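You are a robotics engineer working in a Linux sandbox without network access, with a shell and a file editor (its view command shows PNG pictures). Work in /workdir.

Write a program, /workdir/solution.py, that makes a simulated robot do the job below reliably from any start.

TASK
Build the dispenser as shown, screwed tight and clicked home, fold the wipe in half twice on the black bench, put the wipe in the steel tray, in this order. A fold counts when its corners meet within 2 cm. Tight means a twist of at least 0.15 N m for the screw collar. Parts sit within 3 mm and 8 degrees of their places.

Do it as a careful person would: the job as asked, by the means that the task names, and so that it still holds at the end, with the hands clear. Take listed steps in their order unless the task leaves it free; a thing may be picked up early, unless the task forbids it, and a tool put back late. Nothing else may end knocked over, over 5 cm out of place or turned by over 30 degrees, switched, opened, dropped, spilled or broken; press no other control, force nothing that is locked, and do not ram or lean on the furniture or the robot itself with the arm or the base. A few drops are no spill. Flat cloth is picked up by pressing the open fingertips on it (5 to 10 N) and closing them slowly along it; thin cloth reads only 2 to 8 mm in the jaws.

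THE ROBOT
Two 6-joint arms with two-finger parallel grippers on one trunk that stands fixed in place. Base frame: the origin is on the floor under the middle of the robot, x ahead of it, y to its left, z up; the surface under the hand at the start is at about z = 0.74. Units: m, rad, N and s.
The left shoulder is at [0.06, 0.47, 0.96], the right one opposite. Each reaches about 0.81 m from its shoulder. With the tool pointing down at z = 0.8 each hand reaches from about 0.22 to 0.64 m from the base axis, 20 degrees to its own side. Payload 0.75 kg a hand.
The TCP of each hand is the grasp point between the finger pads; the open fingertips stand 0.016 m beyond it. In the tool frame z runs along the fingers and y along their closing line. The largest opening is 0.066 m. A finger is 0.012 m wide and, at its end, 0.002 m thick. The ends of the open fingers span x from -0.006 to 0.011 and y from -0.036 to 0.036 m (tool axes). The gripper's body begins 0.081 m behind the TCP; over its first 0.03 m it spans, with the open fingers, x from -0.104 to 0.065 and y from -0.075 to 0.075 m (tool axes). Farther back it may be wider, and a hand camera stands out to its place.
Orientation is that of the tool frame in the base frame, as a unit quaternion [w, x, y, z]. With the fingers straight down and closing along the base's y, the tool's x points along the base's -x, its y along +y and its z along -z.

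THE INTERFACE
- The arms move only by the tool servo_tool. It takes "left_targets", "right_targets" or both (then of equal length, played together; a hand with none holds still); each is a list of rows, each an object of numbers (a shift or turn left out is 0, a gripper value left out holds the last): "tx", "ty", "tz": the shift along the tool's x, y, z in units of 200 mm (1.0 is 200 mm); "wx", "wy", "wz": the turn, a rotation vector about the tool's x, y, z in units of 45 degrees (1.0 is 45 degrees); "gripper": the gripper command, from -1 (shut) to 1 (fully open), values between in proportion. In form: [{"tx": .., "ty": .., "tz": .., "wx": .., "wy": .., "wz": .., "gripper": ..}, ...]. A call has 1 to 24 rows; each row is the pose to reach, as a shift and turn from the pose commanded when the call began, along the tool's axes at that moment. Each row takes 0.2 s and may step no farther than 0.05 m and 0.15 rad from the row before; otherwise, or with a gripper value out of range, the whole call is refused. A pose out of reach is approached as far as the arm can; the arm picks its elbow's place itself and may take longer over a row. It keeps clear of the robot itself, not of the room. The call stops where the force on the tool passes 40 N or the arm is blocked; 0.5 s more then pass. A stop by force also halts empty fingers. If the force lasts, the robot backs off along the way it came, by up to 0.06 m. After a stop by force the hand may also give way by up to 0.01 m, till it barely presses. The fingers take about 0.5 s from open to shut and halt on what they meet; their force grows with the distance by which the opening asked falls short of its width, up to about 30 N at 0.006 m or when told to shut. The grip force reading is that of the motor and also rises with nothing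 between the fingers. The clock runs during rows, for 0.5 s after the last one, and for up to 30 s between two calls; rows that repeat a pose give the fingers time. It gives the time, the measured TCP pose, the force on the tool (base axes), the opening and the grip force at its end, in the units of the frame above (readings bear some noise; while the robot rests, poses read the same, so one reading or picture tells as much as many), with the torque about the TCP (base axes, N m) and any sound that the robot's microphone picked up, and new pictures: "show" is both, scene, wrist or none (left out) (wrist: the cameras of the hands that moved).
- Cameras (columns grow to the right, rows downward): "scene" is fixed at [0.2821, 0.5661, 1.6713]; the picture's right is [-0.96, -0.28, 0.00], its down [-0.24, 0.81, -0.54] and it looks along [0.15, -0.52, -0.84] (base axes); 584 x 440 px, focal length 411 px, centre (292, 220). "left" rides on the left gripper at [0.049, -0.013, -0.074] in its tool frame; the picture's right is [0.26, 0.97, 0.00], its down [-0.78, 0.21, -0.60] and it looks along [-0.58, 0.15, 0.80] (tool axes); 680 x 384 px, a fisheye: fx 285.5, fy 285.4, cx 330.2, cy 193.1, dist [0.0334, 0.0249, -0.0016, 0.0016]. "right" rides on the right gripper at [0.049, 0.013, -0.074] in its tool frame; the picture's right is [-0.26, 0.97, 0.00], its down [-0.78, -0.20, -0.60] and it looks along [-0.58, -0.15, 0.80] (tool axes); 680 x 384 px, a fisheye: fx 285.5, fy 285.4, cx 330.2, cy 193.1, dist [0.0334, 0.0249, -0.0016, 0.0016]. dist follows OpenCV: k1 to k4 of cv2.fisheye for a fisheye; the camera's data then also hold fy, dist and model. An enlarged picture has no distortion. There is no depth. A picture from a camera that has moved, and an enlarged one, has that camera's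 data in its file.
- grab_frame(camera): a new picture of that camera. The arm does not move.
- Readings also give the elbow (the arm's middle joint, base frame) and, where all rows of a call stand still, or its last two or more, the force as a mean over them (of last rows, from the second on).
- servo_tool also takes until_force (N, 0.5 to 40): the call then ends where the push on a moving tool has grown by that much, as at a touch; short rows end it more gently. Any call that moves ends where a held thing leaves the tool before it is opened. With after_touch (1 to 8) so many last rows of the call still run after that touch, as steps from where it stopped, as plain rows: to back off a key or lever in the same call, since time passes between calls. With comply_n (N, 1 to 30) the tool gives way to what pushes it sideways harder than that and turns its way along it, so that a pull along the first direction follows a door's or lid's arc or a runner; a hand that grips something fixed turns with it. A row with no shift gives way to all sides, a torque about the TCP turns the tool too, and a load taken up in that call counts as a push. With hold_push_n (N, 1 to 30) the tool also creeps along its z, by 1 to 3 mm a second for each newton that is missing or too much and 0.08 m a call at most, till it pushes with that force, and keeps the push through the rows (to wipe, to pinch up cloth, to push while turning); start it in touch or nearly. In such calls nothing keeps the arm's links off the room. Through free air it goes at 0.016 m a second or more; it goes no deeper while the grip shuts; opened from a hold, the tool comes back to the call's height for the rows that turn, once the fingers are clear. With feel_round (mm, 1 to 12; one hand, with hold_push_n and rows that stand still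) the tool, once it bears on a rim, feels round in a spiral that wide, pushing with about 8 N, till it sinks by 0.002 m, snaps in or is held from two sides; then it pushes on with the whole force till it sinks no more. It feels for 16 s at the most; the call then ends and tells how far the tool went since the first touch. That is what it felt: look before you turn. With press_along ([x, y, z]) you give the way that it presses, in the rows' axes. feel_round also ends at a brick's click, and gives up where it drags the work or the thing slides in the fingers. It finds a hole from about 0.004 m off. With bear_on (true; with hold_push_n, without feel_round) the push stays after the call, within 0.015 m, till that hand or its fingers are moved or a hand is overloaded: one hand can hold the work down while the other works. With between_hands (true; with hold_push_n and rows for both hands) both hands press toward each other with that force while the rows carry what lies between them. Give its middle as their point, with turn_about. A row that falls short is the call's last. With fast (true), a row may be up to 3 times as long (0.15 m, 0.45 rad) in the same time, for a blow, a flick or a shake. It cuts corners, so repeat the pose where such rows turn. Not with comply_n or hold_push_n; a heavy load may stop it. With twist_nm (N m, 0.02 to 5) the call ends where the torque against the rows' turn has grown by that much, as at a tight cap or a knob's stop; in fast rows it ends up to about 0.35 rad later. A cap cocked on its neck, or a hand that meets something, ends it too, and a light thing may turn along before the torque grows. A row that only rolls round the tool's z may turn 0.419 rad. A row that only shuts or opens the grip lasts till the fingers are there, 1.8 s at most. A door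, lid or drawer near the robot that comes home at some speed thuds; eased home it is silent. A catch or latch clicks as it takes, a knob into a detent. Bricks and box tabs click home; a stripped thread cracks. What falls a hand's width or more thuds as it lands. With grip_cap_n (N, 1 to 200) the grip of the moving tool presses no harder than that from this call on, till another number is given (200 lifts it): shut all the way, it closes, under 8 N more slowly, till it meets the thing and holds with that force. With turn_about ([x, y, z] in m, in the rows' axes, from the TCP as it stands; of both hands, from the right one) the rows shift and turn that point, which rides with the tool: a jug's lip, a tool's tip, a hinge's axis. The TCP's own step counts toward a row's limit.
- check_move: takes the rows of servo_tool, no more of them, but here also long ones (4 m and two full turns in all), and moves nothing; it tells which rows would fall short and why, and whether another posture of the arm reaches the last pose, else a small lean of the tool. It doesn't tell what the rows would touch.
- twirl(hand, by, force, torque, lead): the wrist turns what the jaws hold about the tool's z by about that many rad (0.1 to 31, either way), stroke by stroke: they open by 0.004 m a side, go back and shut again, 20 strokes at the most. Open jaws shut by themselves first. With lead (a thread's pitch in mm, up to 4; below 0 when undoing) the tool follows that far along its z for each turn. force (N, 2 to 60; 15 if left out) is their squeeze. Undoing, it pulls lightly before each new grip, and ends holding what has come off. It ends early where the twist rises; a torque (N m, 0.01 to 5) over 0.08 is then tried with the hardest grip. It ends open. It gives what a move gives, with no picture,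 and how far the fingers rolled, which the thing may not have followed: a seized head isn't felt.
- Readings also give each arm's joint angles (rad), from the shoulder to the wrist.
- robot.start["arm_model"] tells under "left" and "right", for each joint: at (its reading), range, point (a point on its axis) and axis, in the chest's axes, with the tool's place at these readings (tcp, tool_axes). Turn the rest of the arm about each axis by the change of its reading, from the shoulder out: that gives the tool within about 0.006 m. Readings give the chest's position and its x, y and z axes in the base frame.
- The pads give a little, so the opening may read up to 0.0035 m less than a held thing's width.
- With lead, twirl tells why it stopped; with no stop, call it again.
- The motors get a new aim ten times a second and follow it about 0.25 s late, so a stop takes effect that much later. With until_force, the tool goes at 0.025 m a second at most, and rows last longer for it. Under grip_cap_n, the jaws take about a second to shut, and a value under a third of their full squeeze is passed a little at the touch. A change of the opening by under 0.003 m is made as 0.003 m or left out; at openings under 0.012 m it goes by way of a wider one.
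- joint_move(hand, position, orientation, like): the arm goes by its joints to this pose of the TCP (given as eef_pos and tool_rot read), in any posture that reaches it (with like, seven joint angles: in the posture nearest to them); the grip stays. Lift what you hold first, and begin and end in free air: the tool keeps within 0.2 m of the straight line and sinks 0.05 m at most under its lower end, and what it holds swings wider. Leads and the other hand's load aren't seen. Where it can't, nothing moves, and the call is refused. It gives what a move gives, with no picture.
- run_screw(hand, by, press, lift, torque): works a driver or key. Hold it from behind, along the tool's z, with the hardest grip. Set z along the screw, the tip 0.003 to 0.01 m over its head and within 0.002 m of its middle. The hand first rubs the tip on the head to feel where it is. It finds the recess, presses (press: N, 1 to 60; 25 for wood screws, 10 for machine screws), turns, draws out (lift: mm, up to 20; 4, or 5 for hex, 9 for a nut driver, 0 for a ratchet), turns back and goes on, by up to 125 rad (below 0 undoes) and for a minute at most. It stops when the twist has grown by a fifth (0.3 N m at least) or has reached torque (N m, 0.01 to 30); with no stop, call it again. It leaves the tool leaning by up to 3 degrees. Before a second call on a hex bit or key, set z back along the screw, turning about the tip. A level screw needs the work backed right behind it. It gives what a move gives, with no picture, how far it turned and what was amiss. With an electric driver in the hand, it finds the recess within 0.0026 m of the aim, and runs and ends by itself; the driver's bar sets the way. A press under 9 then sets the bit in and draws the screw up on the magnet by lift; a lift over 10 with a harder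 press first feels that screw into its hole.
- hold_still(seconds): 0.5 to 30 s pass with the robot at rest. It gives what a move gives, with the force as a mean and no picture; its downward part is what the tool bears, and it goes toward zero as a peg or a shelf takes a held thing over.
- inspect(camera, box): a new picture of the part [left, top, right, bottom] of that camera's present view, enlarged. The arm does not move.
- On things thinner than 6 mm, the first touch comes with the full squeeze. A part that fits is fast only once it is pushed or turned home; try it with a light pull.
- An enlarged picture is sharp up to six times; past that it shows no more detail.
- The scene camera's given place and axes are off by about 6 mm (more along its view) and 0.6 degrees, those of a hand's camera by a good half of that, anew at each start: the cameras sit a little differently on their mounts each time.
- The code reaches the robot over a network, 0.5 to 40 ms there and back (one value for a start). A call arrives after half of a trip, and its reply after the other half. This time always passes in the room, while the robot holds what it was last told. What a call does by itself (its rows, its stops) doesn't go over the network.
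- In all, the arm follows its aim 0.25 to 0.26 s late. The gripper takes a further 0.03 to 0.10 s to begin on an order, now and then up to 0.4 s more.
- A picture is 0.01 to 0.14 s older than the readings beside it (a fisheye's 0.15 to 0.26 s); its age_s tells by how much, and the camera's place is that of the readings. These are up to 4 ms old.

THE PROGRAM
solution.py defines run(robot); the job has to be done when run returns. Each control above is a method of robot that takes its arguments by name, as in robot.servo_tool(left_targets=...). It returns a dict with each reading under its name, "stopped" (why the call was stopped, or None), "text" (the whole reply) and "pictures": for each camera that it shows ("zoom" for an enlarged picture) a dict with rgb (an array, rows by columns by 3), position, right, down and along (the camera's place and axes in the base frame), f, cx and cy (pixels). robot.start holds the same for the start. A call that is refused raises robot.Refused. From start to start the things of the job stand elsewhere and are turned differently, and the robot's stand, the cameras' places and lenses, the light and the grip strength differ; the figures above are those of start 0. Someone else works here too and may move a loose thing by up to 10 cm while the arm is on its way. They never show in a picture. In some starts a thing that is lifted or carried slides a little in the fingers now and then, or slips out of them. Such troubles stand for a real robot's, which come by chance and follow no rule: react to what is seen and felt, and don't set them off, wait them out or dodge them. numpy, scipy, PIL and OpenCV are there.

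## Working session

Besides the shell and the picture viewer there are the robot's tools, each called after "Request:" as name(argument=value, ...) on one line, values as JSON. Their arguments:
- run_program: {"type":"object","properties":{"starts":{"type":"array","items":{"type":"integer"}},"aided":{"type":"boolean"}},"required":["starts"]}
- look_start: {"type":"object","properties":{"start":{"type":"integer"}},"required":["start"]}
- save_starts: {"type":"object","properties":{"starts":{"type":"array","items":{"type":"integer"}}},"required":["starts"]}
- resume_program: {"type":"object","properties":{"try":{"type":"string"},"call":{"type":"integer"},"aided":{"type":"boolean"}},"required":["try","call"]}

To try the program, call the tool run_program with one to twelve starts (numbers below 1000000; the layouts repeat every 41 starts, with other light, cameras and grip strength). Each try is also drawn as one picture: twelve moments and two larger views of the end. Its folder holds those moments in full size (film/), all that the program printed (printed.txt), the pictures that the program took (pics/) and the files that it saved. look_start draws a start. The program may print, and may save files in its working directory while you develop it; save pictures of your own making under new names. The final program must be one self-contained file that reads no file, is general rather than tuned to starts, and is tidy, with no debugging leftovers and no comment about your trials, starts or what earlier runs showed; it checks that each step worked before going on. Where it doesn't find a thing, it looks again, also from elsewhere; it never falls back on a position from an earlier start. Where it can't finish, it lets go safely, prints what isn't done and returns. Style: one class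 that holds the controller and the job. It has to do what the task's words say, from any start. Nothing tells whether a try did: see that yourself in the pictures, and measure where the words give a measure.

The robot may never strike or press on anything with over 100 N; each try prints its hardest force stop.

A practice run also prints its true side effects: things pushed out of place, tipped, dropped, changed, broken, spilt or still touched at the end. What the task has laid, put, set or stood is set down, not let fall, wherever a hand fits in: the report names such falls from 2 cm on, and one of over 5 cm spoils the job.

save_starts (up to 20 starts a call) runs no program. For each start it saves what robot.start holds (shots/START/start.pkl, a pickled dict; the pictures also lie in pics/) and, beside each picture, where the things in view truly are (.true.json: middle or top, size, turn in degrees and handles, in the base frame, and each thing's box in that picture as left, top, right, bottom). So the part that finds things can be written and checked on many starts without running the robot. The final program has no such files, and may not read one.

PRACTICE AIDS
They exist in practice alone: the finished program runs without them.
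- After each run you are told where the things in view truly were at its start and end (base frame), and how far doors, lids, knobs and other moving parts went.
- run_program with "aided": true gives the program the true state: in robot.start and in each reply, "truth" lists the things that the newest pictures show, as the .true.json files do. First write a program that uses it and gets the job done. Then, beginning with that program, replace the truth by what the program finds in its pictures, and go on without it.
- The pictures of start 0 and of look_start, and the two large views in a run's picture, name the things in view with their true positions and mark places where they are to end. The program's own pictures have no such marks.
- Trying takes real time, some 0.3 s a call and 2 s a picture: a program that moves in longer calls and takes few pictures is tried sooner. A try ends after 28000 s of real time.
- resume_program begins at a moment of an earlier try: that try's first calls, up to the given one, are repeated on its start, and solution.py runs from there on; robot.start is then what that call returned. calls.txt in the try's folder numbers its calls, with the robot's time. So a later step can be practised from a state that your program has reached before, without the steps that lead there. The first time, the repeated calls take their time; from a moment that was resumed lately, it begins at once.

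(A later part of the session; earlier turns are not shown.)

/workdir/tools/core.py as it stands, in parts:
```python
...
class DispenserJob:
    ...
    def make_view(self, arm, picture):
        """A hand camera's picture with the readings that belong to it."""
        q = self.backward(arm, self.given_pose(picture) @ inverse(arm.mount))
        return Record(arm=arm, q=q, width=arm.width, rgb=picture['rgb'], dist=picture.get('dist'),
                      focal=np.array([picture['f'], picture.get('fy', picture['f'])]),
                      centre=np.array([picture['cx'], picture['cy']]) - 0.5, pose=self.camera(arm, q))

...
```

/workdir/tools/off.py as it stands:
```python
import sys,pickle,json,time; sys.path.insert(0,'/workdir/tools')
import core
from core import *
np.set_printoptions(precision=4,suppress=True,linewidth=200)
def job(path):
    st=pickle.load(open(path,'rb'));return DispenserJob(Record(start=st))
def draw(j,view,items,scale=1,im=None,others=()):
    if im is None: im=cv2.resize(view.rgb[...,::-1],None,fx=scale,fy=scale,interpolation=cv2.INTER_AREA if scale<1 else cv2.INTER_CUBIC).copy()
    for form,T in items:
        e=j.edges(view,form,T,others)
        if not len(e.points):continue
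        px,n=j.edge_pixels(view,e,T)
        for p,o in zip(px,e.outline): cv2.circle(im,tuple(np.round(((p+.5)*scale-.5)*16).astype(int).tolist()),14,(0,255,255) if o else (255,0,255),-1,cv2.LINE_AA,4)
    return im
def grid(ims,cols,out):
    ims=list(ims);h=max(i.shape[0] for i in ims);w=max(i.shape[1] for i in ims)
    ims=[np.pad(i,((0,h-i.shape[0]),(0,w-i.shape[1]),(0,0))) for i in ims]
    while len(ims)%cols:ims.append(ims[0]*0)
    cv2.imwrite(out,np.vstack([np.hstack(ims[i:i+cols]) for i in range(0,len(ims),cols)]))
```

Request:
run_program(starts=[1,2,5,6,8,10,11,12,13,14,16,19], aided=true)

```text
start 1: the program ran to its end; ended at 67 s after 44 calls; force stops 0; side effects: none; picture: runs/010_start1/film.png
truly, at the start (base frame, m): dispenser bottle middle [0.46, 0.356, 0.783], turned -137.0 degrees; dispenser pump middle [0.506, 0.121, 0.752], turned 75.0 degrees; travel lock sleeve middle [0.376, 0.367, 0.752], turned -98.0 degrees; screw collar middle [0.593, 0.171, 0.747], turned 10.0 degrees; pump dish middle [0.441, 0.437, 0.75], turned 75.0 degrees; dust cover middle [0.323, 0.267, 0.747], turned -163.0 degrees; wipe middle [0.436, -0.044, 0.74], its own corners [[0.286, 0.12, 0.741], [0.273, -0.183, 0.741], [0.577, -0.201, 0.741], [0.589, 0.101, 0.741]], 100% lying open; black bench top [0.602, 0.0, 0.74], turned -90.0 degrees; tray top [0.46, -0.335, 0.744], turned -90.0 degrees; pump stand middle [0.585, 0.39, 0.779], turned -90.0 degrees; steel tray middle [0.46, -0.335, 0.751], turned -90.0 degrees; dispenser leaflet middle [0.77, 0.227, 0.873], turned -81.0 degrees
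truly, at the end (base frame, m): dispenser bottle middle [0.46, 0.356, 0.783], turned -137.0 degrees; dispenser pump middle [0.506, 0.121, 0.752], turned 75.0 degrees; travel lock sleeve middle [0.376, 0.367, 0.752], turned -98.0 degrees; screw collar middle [0.593, 0.171, 0.747], turned 10.0 degrees; pump dish middle [0.441, 0.437, 0.75], turned 75.0 degrees; dust cover middle [0.323, 0.267, 0.747], turned -163.0 degrees; wipe middle [0.436, -0.044, 0.74], its own corners [[0.286, 0.12, 0.741], [0.273, -0.183, 0.741], [0.577, -0.201, 0.741], [0.589, 0.101, 0.741]], 100% lying open; black bench top [0.602, 0.0, 0.74], turned -90.0 degrees; tray top [0.46, -0.335, 0.744], turned -90.0 degrees; pump stand middle [0.585, 0.39, 0.779], turned -90.0 degrees; steel tray middle [0.46, -0.335, 0.751], turned -90.0 degrees; dispenser leaflet middle [0.77, 0.227, 0.873], turned -81.0 degrees

start 2: the program ran to its end; ended at 68 s after 44 calls; force stops 0; side effects: none; picture: runs/010_start2/film.png
truly, at the start (base frame, m): dispenser bottle middle [0.442, 0.377, 0.783], turned 32.0 degrees; dispenser pump middle [0.581, 0.506, 0.752], turned 17.0 degrees; travel lock sleeve middle [0.431, 0.303, 0.752], turned -151.0 degrees; screw collar middle [0.703, 0.188, 0.747], turned -161.0 degrees; pump dish middle [0.419, 0.2, 0.75], turned -87.0 degrees; dust cover middle [0.746, 0.503, 0.747], turned 3.0 degrees; wipe middle [0.5, -0.026, 0.74], its own corners [[0.323, 0.108, 0.741], [0.365, -0.192, 0.741], [0.667, -0.155, 0.741], [0.625, 0.145, 0.741]], 100% lying open; black bench top [0.652, 0.0, 0.74], turned -90.0 degrees; tray top [0.51, -0.335, 0.744], turned -90.0 degrees; pump stand middle [0.635, 0.39, 0.779], turned -90.0 degrees
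truly, at the end (base frame, m): dispenser bottle middle [0.442, 0.377, 0.783], turned 32.0 degrees; dispenser pump middle [0.581, 0.506, 0.752], turned 17.0 degrees; travel lock sleeve middle [0.431, 0.303, 0.752], turned -151.0 degrees; screw collar middle [0.703, 0.188, 0.747], turned -161.0 degrees; pump dish middle [0.419, 0.2, 0.75], turned -87.0 degrees; dust cover middle [0.746, 0.503, 0.747], turned 3.0 degrees; wipe middle [0.5, -0.026, 0.74], its own corners [[0.323, 0.108, 0.741], [0.365, -0.192, 0.741], [0.667, -0.155, 0.741], [0.625, 0.145, 0.741]], 100% lying open; black bench top [0.652, 0.0, 0.74], turned -90.0 degrees; tray top [0.51, -0.335, 0.744], turned -90.0 degrees; steel tray middle [0.51, -0.335, 0.751], turned -90.0 degrees; pump stand middle [0.635, 0.39, 0.779], turned -90.0 degrees; dispenser leaflet middle [0.866, 0.173, 0.873], turned -87.0 degrees

start 5: the program ran to its end; ended at 67 s after 44 calls; force stops 0; side effects: none; picture: runs/010_start5/film.png
truly, at the start (base frame, m): dispenser bottle middle [0.329, 0.372, 0.783], turned -122.0 degrees; dispenser pump middle [0.407, 0.229, 0.752], turned 114.0 degrees; travel lock sleeve middle [0.506, 0.435, 0.752], turned -59.0 degrees; screw collar middle [0.55, 0.349, 0.747], turned -7.0 degrees; pump dish middle [0.59, 0.232, 0.75], turned -10.0 degrees; dust cover middle [0.525, 0.525, 0.747], turned 112.0 degrees; wipe middle [0.513, 0.013, 0.74], its own corners [[0.36, 0.174, 0.741], [0.353, -0.129, 0.741], [0.657, -0.141, 0.741], [0.663, 0.161, 0.741]], 100% lying open; black bench top [0.602, 0.05, 0.74], turned -90.0 degrees; tray top [0.46, -0.285, 0.744], turned -90.0 degrees; pump stand middle [0.585, 0.44, 0.779], turned -90.0 degrees; steel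 tray middle [0.46, -0.285, 0.751], turned -90.0 degrees; dispenser leaflet middle [0.79, 0.221, 0.873], turned -92.0 degrees
truly, at the end (base frame, m): dispenser bottle middle [0.329, 0.372, 0.783], turned -122.0 degrees; dispenser pump middle [0.407, 0.229, 0.752], turned 114.0 degrees; travel lock sleeve middle [0.506, 0.435, 0.752], turned -59.0 degrees; screw collar middle [0.55, 0.349, 0.747], turned -7.0 degrees; pump dish middle [0.59, 0.232, 0.75], turned -10.0 degrees; dust cover middle [0.525, 0.525, 0.747], turned 112.0 degrees; wipe middle [0.513, 0.013, 0.74], its own corners [[0.36, 0.174, 0.741], [0.353, -0.129, 0.741], [0.657, -0.141, 0.741], [0.663, 0.161, 0.741]], 100% lying open; black bench top [0.602, 0.05, 0.74], turned -90.0 degrees; tray top [0.46, -0.285, 0.744], turned -90.0 degrees; steel tray middle [0.46, -0.285, 0.751], turned -90.0 degrees; pump stand middle [0.585, 0.44, 0.779], turned -90.0 degrees; dispenser leaflet middle [0.79, 0.221, 0.873], turned -92.0 degrees

start 6: the program ran to its end; ended at 67 s after 44 calls; force stops 0; side effects: none; picture: runs/010_start6/film.png
truly, at the start (base frame, m): dispenser bottle middle [0.418, 0.241, 0.783], turned 115.0 degrees; dispenser pump middle [0.494, 0.151, 0.753], turned -109.0 degrees; travel lock sleeve middle [0.506, 0.009, 0.752], turned 94.0 degrees; screw collar middle [0.525, 0.301, 0.747], turned -146.0 degrees; pump dish middle [0.373, 0.335, 0.75], turned -58.0 degrees; dust cover middle [0.564, 0.165, 0.747], turned -92.0 degrees; wipe middle [0.559, -0.193, 0.74], its own corners [[0.406, -0.032, 0.741], [0.399, -0.335, 0.741], [0.702, -0.348, 0.741], [0.71, -0.045, 0.741]], 100% lying open; black bench top [0.652, -0.15, 0.74], turned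 -90.0 degrees; tray top [0.51, -0.485, 0.744], turned -90.0 degrees; pump stand middle [0.635, 0.24, 0.779], turned -90.0 degrees
truly, at the end (base frame, m): dispenser bottle middle [0.418, 0.241, 0.783], turned 115.0 degrees; dispenser pump middle [0.494, 0.151, 0.753], turned -109.0 degrees; travel lock sleeve middle [0.506, 0.009, 0.752], turned 94.0 degrees; screw collar middle [0.525, 0.301, 0.747], turned -146.0 degrees; pump dish middle [0.373, 0.335, 0.75], turned -58.0 degrees; dust cover middle [0.564, 0.165, 0.747], turned -92.0 degrees; wipe middle [0.559, -0.193, 0.74], its own corners [[0.406, -0.032, 0.741], [0.399, -0.335, 0.741], [0.702, -0.348, 0.741], [0.71, -0.045, 0.741]], 100% lying open; black bench top [0.652, -0.15, 0.74], turned -90.0 degrees; tray top [0.51, -0.485, 0.744], turned -90.0 degrees; pump stand middle [0.635, 0.24, 0.779], turned -90.0 degrees; dispenser leaflet middle [0.856, 0.047, 0.873], turned -76.0 degrees

start 8: the program ran to its end; ended at 67 s after 44 calls; force stops 0; side effects: none; picture: runs/010_start8/film.png
truly, at the start (base frame, m): dispenser bottle middle [0.318, 0.523, 0.783], turned 151.0 degrees; dispenser pump middle [0.603, 0.219, 0.752], turned 102.0 degrees; travel lock sleeve middle [0.605, 0.166, 0.752], turned 161.0 degrees; screw collar middle [0.308, 0.219, 0.747], turned 142.0 degrees; pump dish middle [0.623, 0.351, 0.75], turned -85.0 degrees; dust cover middle [0.41, 0.448, 0.747], turned 9.0 degrees; wipe middle [0.386, 0.023, 0.74], its own corners [[0.211, 0.16, 0.741], [0.248, -0.14, 0.741], [0.551, -0.109, 0.741], [0.513, 0.192, 0.741]], 100% lying open; black bench top [0.552, 0.05, 0.74], turned -90.0 degrees; tray top [0.41, -0.285, 0.744], turned -90.0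 degrees; steel tray middle [0.41, -0.285, 0.751], turned -90.0 degrees; pump stand middle [0.535, 0.44, 0.779], turned -90.0 degrees
truly, at the end (base frame, m): dispenser bottle middle [0.318, 0.523, 0.783], turned 151.0 degrees; dispenser pump middle [0.603, 0.219, 0.752], turned 102.0 degrees; travel lock sleeve middle [0.605, 0.166, 0.752], turned 161.0 degrees; screw collar middle [0.308, 0.219, 0.747], turned 142.0 degrees; pump dish middle [0.623, 0.351, 0.75], turned -85.0 degrees; dust cover middle [0.41, 0.448, 0.747], turned 9.0 degrees; wipe middle [0.386, 0.023, 0.74], its own corners [[0.211, 0.16, 0.741], [0.248, -0.14, 0.741], [0.551, -0.109, 0.741], [0.513, 0.192, 0.741]], 100% lying open; black bench top [0.552, 0.05, 0.74], turned -90.0 degrees; pump stand middle [0.535, 0.44, 0.779], turned -90.0 degrees; steel tray middle [0.41, -0.285, 0.751], turned -90.0 degrees; dispenser leaflet middle [0.79, 0.219, 0.873], turned -90.0 degrees

start 10: the program ran to its end; ended at 68 s after 44 calls; force stops 0; side effects: none; picture: runs/010_start10/film.png
truly, at the start (base frame, m): dispenser bottle middle [0.302, 0.476, 0.783], turned 58.0 degrees; dispenser pump middle [0.441, 0.232, 0.752], turned 129.0 degrees; travel lock sleeve middle [0.688, 0.432, 0.752], turned -8.0 degrees; screw collar middle [0.253, 0.224, 0.747], turned -118.0 degrees; pump dish middle [0.345, 0.222, 0.75], turned 172.0 degrees; dust cover middle [0.289, 0.317, 0.747], turned -14.0 degrees; wipe middle [0.459, 0.009, 0.74], its own corners [[0.304, 0.168, 0.741], [0.3, -0.134, 0.741], [0.604, -0.144, 0.741], [0.608, 0.159, 0.741]], 100% lying open; black bench top [0.552, 0.05, 0.74], turned -90.0 degrees; tray top [0.41, -0.285, 0.744], turned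 -90.0 degrees; pump stand middle [0.535, 0.44, 0.779], turned -90.0 degrees; steel tray middle [0.41, -0.285, 0.751], turned -90.0 degrees
truly, at the end (base frame, m): dispenser pump middle [0.441, 0.232, 0.752], turned 129.0 degrees; travel lock sleeve middle [0.688, 0.432, 0.752], turned -8.0 degrees; screw collar middle [0.253, 0.224, 0.747], turned -118.0 degrees; pump dish middle [0.345, 0.222, 0.75], turned 172.0 degrees; dust cover middle [0.289, 0.317, 0.747], turned -14.0 degrees; wipe middle [0.459, 0.009, 0.74], its own corners [[0.304, 0.168, 0.741], [0.3, -0.134, 0.741], [0.604, -0.144, 0.741], [0.608, 0.159, 0.741]], 100% lying open; black bench top [0.552, 0.05, 0.74], turned -90.0 degrees; tray top [0.41, -0.285, 0.744], turned -90.0 degrees; pump stand middle [0.535, 0.44, 0.779], turned -90.0 degrees; steel tray middle [0.41, -0.285, 0.751], turned -90.0 degrees; dispenser leaflet middle [0.747, 0.139, 0.873], turned -75.0 degrees

start 11: the program ran to its end; ended at 67 s after 44 calls; force stops 0; side effects: none; picture: runs/010_start11/film.png
truly, at the start (base frame, m): dispenser bottle middle [0.411, 0.273, 0.783], turned 89.0 degrees; dispenser pump middle [0.558, 0.361, 0.752], turned -143.0 degrees; travel lock sleeve middle [0.418, 0.402, 0.752], turned 121.0 degrees; screw collar middle [0.262, 0.328, 0.747], turned 177.0 degrees; pump dish middle [0.326, 0.084, 0.75], turned 161.0 degrees; dust cover middle [0.329, 0.224, 0.747], turned -159.0 degrees; wipe middle [0.466, -0.102, 0.74], its own corners [[0.312, 0.058, 0.741], [0.307, -0.245, 0.741], [0.611, -0.255, 0.741], [0.615, 0.047, 0.741]], 100% lying open; black bench top [0.552, -0.1, 0.74], turned -90.0 degrees; tray top [0.41, -0.435, 0.744], turned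 -90.0 degrees; steel tray middle [0.41, -0.435, 0.751], turned -90.0 degrees; pump stand middle [0.535, 0.29, 0.779], turned -90.0 degrees
truly, at the end (base frame, m): dispenser bottle middle [0.411, 0.273, 0.783], turned 89.0 degrees; dispenser pump middle [0.558, 0.361, 0.752], turned -143.0 degrees; travel lock sleeve middle [0.418, 0.402, 0.752], turned 121.0 degrees; screw collar middle [0.262, 0.328, 0.747], turned 177.0 degrees; pump dish middle [0.326, 0.084, 0.75], turned 161.0 degrees; dust cover middle [0.329, 0.224, 0.747], turned -159.0 degrees; wipe middle [0.466, -0.102, 0.74], its own corners [[0.312, 0.058, 0.741], [0.307, -0.245, 0.741], [0.611, -0.255, 0.741], [0.615, 0.047, 0.741]], 100% lying open; black bench top [0.552, -0.1, 0.74], turned -90.0 degrees; tray top [0.41, -0.435, 0.744], turned -90.0 degrees; dispenser leaflet middle [0.754, 0.162, 0.873], turned -97.0 degrees; pump stand middle [0.535, 0.29, 0.779], turned -90.0 degrees

start 12: the program ran to its end; ended at 69 s after 44 calls; force stops 0; side effects: none; picture: runs/010_start12/film.png
truly, at the start (base frame, m): dispenser bottle middle [0.494, 0.25, 0.783], turned -178.0 degrees; dispenser pump middle [0.303, 0.319, 0.752], turned 6.0 degrees; travel lock sleeve middle [0.71, 0.486, 0.752], turned -83.0 degrees; screw collar middle [0.389, 0.546, 0.747], turned -62.0 degrees; pump dish middle [0.483, 0.534, 0.75], turned -106.0 degrees; dust cover middle [0.359, 0.46, 0.747], turned 134.0 degrees; wipe middle [0.375, 0.014, 0.74], its own corners [[0.203, 0.154, 0.741], [0.235, -0.147, 0.741], [0.537, -0.121, 0.741], [0.505, 0.18, 0.741]], 100% lying open; black bench top [0.552, 0.05, 0.74], turned -90.0 degrees; tray top [0.41, -0.285, 0.744],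 turned -90.0 degrees; pump stand middle [0.535, 0.44, 0.779], turned -90.0 degrees; steel tray middle [0.41, -0.285, 0.751], turned -90.0 degrees; dispenser leaflet middle [0.75, 0.123, 0.873], turned -95.0 degrees
truly, at the end (base frame, m): dispenser bottle middle [0.494, 0.25, 0.783], turned -178.0 degrees; dispenser pump middle [0.303, 0.319, 0.752], turned 6.0 degrees; travel lock sleeve middle [0.71, 0.486, 0.752], turned -83.0 degrees; screw collar middle [0.389, 0.546, 0.747], turned -62.0 degrees; pump dish middle [0.483, 0.534, 0.75], turned -106.0 degrees; dust cover middle [0.359, 0.46, 0.747], turned 134.0 degrees; wipe middle [0.375, 0.014, 0.74], its own corners [[0.203, 0.154, 0.741], [0.235, -0.147, 0.741], [0.537, -0.121, 0.741], [0.505, 0.18, 0.741]], 100% lying open; black bench top [0.552, 0.05, 0.74], turned -90.0 degrees; tray top [0.41, -0.285, 0.744], turned -90.0 degrees; pump stand middle [0.535, 0.44, 0.779], turned -90.0 degrees; steel tray middle [0.41, -0.285, 0.751], turned -90.0 degrees; dispenser leaflet middle [0.75, 0.123, 0.873], turned -95.0 degrees

start 13: the program ran to its end; ended at 69 s after 44 calls; force stops 0; side effects: none; picture: runs/010_start13/film.png
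truly, at the start (base frame, m): dispenser bottle middle [0.567, 0.309, 0.783], turned 61.0 degrees; dispenser pump middle [0.657, 0.096, 0.752], turned 50.0 degrees; travel lock sleeve middle [0.425, 0.389, 0.752], turned 105.0 degrees; screw collar middle [0.656, 0.394, 0.747], turned 179.0 degrees; pump dish middle [0.446, 0.088, 0.75], turned -73.0 degrees; dust cover middle [0.434, 0.177, 0.747], turned -101.0 degrees; wipe middle [0.525, -0.128, 0.74], its own corners [[0.361, 0.021, 0.741], [0.376, -0.281, 0.741], [0.68, -0.271, 0.741], [0.664, 0.031, 0.741]], 100% lying open; black bench top [0.702, -0.1, 0.74], turned -90.0 degrees; tray top [0.56, -0.435, 0.744], turned -90.0 degrees; brass thumb nut middle [0.515, 0.915, 0.748], turned -90.0 degrees; plug-in silencer middle [0.65, 0.812, 0.766], turned -90.0 degrees; suction cup middle [0.65, 0.856, 0.768], turned -90.0 degrees; suction cup middle [0.65, 0.902, 0.768], turned -90.0 degrees
truly, at the end (base frame, m): dispenser bottle middle [0.567, 0.309, 0.783], turned 61.0 degrees; dispenser pump middle [0.657, 0.096, 0.752], turned 50.0 degrees; travel lock sleeve middle [0.425, 0.389, 0.752], turned 105.0 degrees; screw collar middle [0.656, 0.394, 0.747], turned 179.0 degrees; pump dish middle [0.446, 0.088, 0.75], turned -73.0 degrees; dust cover middle [0.434, 0.177, 0.747], turned -101.0 degrees; wipe middle [0.525, -0.128, 0.74], its own corners [[0.361, 0.021, 0.741], [0.376, -0.281, 0.741], [0.68, -0.271, 0.741], [0.664, 0.031, 0.741]], 100% lying open; black bench top [0.702, -0.1, 0.74], turned -90.0 degrees; tray top [0.56, -0.435, 0.744], turned -90.0 degrees; dispenser leaflet middle [0.855, 0.076, 0.873], turned -94.0 degrees; pump stand middle [0.685, 0.29, 0.779], turned -90.0 degrees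; steel tray middle [0.56, -0.435, 0.751], turned -90.0 degrees

start 14: the program ran to its end; ended at 67 s after 44 calls; force stops 0; side effects: none; picture: runs/010_start14/film.png
truly, at the start (base frame, m): dispenser bottle middle [0.306, 0.151, 0.783], turned 109.0 degrees; dispenser pump middle [0.588, 0.098, 0.752], turned -45.0 degrees; travel lock sleeve middle [0.456, 0.375, 0.752], turned 160.0 degrees; screw collar middle [0.578, 0.156, 0.747], turned 71.0 degrees; pump dish middle [0.403, 0.11, 0.75], turned -37.0 degrees; dust cover middle [0.628, 0.421, 0.747], turned -109.0 degrees; wipe middle [0.51, -0.129, 0.74], its own corners [[0.363, 0.037, 0.741], [0.345, -0.265, 0.741], [0.648, -0.289, 0.741], [0.666, 0.013, 0.741]], 100% lying open; black bench top [0.602, -0.1, 0.74], turned -90.0 degrees; tray top [0.46, -0.435, 0.744], turned -90.0 degrees; steel tray middle [0.46, -0.435, 0.751], turned -90.0 degrees
truly, at the end (base frame, m): dispenser bottle middle [0.306, 0.151, 0.783], turned 109.0 degrees; dispenser pump middle [0.588, 0.098, 0.752], turned -45.0 degrees; travel lock sleeve middle [0.456, 0.375, 0.752], turned 160.0 degrees; screw collar middle [0.578, 0.156, 0.747], turned 71.0 degrees; pump dish middle [0.403, 0.11, 0.75], turned -37.0 degrees; dust cover middle [0.628, 0.421, 0.747], turned -109.0 degrees; wipe middle [0.51, -0.129, 0.74], its own corners [[0.363, 0.037, 0.741], [0.345, -0.265, 0.741], [0.648, -0.289, 0.741], [0.666, 0.013, 0.741]], 100% lying open; black bench top [0.602, -0.1, 0.74], turned -90.0 degrees; tray top [0.46, -0.435, 0.744], turned -90.0 degrees; dispenser leaflet middle [0.828, 0.003, 0.873], turned -86.0 degrees; pump stand middle [0.585, 0.29, 0.779], turned -90.0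 degrees; steel tray middle [0.46, -0.435, 0.751], turned -90.0 degrees

start 16: the program ran to its end; ended at 67 s after 44 calls; force stops 0; side effects: none; picture: runs/010_start16/film.png
truly, at the start (base frame, m): dispenser bottle middle [0.69, 0.467, 0.783], turned 1.0 degrees; dispenser pump middle [0.349, 0.534, 0.752], turned 19.0 degrees; travel lock sleeve middle [0.596, 0.204, 0.752], turned -46.0 degrees; screw collar middle [0.377, 0.346, 0.747], turned 109.0 degrees; pump dish middle [0.306, 0.214, 0.75], turned -11.0 degrees; dust cover middle [0.674, 0.102, 0.747], turned 24.0 degrees; wipe middle [0.485, -0.025, 0.74], its own corners [[0.328, 0.132, 0.741], [0.329, -0.171, 0.741], [0.633, -0.175, 0.741], [0.631, 0.127, 0.741]], 100% lying open; black bench top [0.602, 0.0, 0.74], turned -90.0 degrees; tray top [0.46, -0.335, 0.744], turned -90.0 degrees; pump stand middle [0.585, 0.39, 0.779], turned -90.0 degrees; steel tray middle [0.46, -0.335, 0.751], turned -90.0 degrees
truly, at the end (base frame, m): dispenser bottle middle [0.69, 0.467, 0.783], turned 1.0 degrees; dispenser pump middle [0.349, 0.534, 0.752], turned 19.0 degrees; travel lock sleeve middle [0.596, 0.204, 0.752], turned -46.0 degrees; screw collar middle [0.377, 0.346, 0.747], turned 109.0 degrees; pump dish middle [0.306, 0.214, 0.75], turned -11.0 degrees; dust cover middle [0.674, 0.102, 0.747], turned 24.0 degrees; wipe middle [0.485, -0.025, 0.74], its own corners [[0.328, 0.132, 0.741], [0.329, -0.171, 0.741], [0.633, -0.175, 0.741], [0.631, 0.127, 0.741]], 100% lying open; black bench top [0.602, 0.0, 0.74], turned -90.0 degrees; tray top [0.46, -0.335, 0.744], turned -90.0 degrees; pump stand middle [0.585, 0.39, 0.779], turned -90.0 degrees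; steel tray middle [0.46, -0.335, 0.751], turned -90.0 degrees; dispenser leaflet middle [0.837, 0.207, 0.873], turned -90.0 degrees

start 19: the program ran to its end; ended at 67 s after 44 calls; force stops 0; side effects: none; picture: runs/010_start19/film.png
truly, at the start (base frame, m): dispenser bottle middle [0.361, 0.34, 0.783], turned -123.0 degrees; dispenser pump middle [0.552, 0.399, 0.752], turned -162.0 degrees; travel lock sleeve middle [0.66, 0.157, 0.752], turned 83.0 degrees; screw collar middle [0.471, 0.376, 0.747], turned -37.0 degrees; pump dish middle [0.46, 0.258, 0.75], turned -101.0 degrees; dust cover middle [0.647, 0.241, 0.747], turned 76.0 degrees; wipe middle [0.525, -0.056, 0.74], its own corners [[0.366, 0.099, 0.741], [0.37, -0.204, 0.741], [0.674, -0.205, 0.741], [0.67, 0.098, 0.741]], 100% lying open; black bench top [0.652, 0.0, 0.74], turned -90.0 degrees; pump stand middle [0.635, 0.39, 0.779], turned -90.0 degrees
truly, at the end (base frame, m): dispenser bottle middle [0.361, 0.34, 0.783], turned -123.0 degrees; dispenser pump middle [0.552, 0.399, 0.752], turned -162.0 degrees; travel lock sleeve middle [0.66, 0.157, 0.752], turned 83.0 degrees; screw collar middle [0.471, 0.376, 0.747], turned -37.0 degrees; pump dish middle [0.46, 0.258, 0.75], turned -101.0 degrees; dust cover middle [0.647, 0.241, 0.747], turned 76.0 degrees; wipe middle [0.525, -0.056, 0.74], its own corners [[0.366, 0.099, 0.741], [0.37, -0.204, 0.741], [0.674, -0.205, 0.741], [0.67, 0.098, 0.741]], 100% lying open; black bench top [0.652, 0.0, 0.74], turned -90.0 degrees; tray top [0.51, -0.335, 0.744], turned -90.0 degrees; steel tray middle [0.51, -0.335, 0.751], turned -90.0 degrees; dispenser leaflet middle [0.826, 0.082, 0.873], turned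 -87.0 degrees; pump stand middle [0.635, 0.39, 0.779], turned -90.0 degrees
```

```bash
ls /workdir/runs
```

```text
001_start0
003_start0
004_start0
004_start41
004_start82
005_start0
006_start11
006_start15
006_start8
007_start8
008_start0
009_start0
010_start1
010_start10
010_start11
010_start12
010_start13
010_start14
010_start16
010_start19
010_start2
010_start5
010_start6
010_start8
```

```bash
cd /workdir && cat >> tools/off.py <<'E'
STARTS=[1,2,5,6,8,10,11,12,13,14,16,19]
NAMES=dict(bottle='dispenser bottle',pump='dispenser pump',sleeve='travel lock sleeve',collar='screw collar',dish='pump dish',cover='dust cover',wipe='wipe',tray='steel tray',stand='pump stand',leaflet='dispenser leaflet')
def survey(s,run='010'):
    d=f'/workdir/runs/{run}_start{s}/';j=job(d+'start.pkl');log=pickle.load(open(d+'log.pkl','rb'));T={}
    for l in [j.robot.start]+log:T.update({t['name']:t for t in l['truth']})
    return j,[j.make_view(getattr(j,l['arm']),l['pic']) for l in log],{k:T.get(v) for k,v in NAMES.items()}
E
python - <<'E'
import sys;sys.path.insert(0,'/workdir/tools')
from off import *
ims=[]
for s in STARTS:
    j,V,T=survey(s);ims+=[cv2.resize(V[i].rgb[...,::-1],None,fx=.7,fy=.7,interpolation=cv2.INTER_AREA) for i in(0,11)]
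grid(ims,4,'/workdir/tmp/a.png')
E
```

```text
(no output)
```

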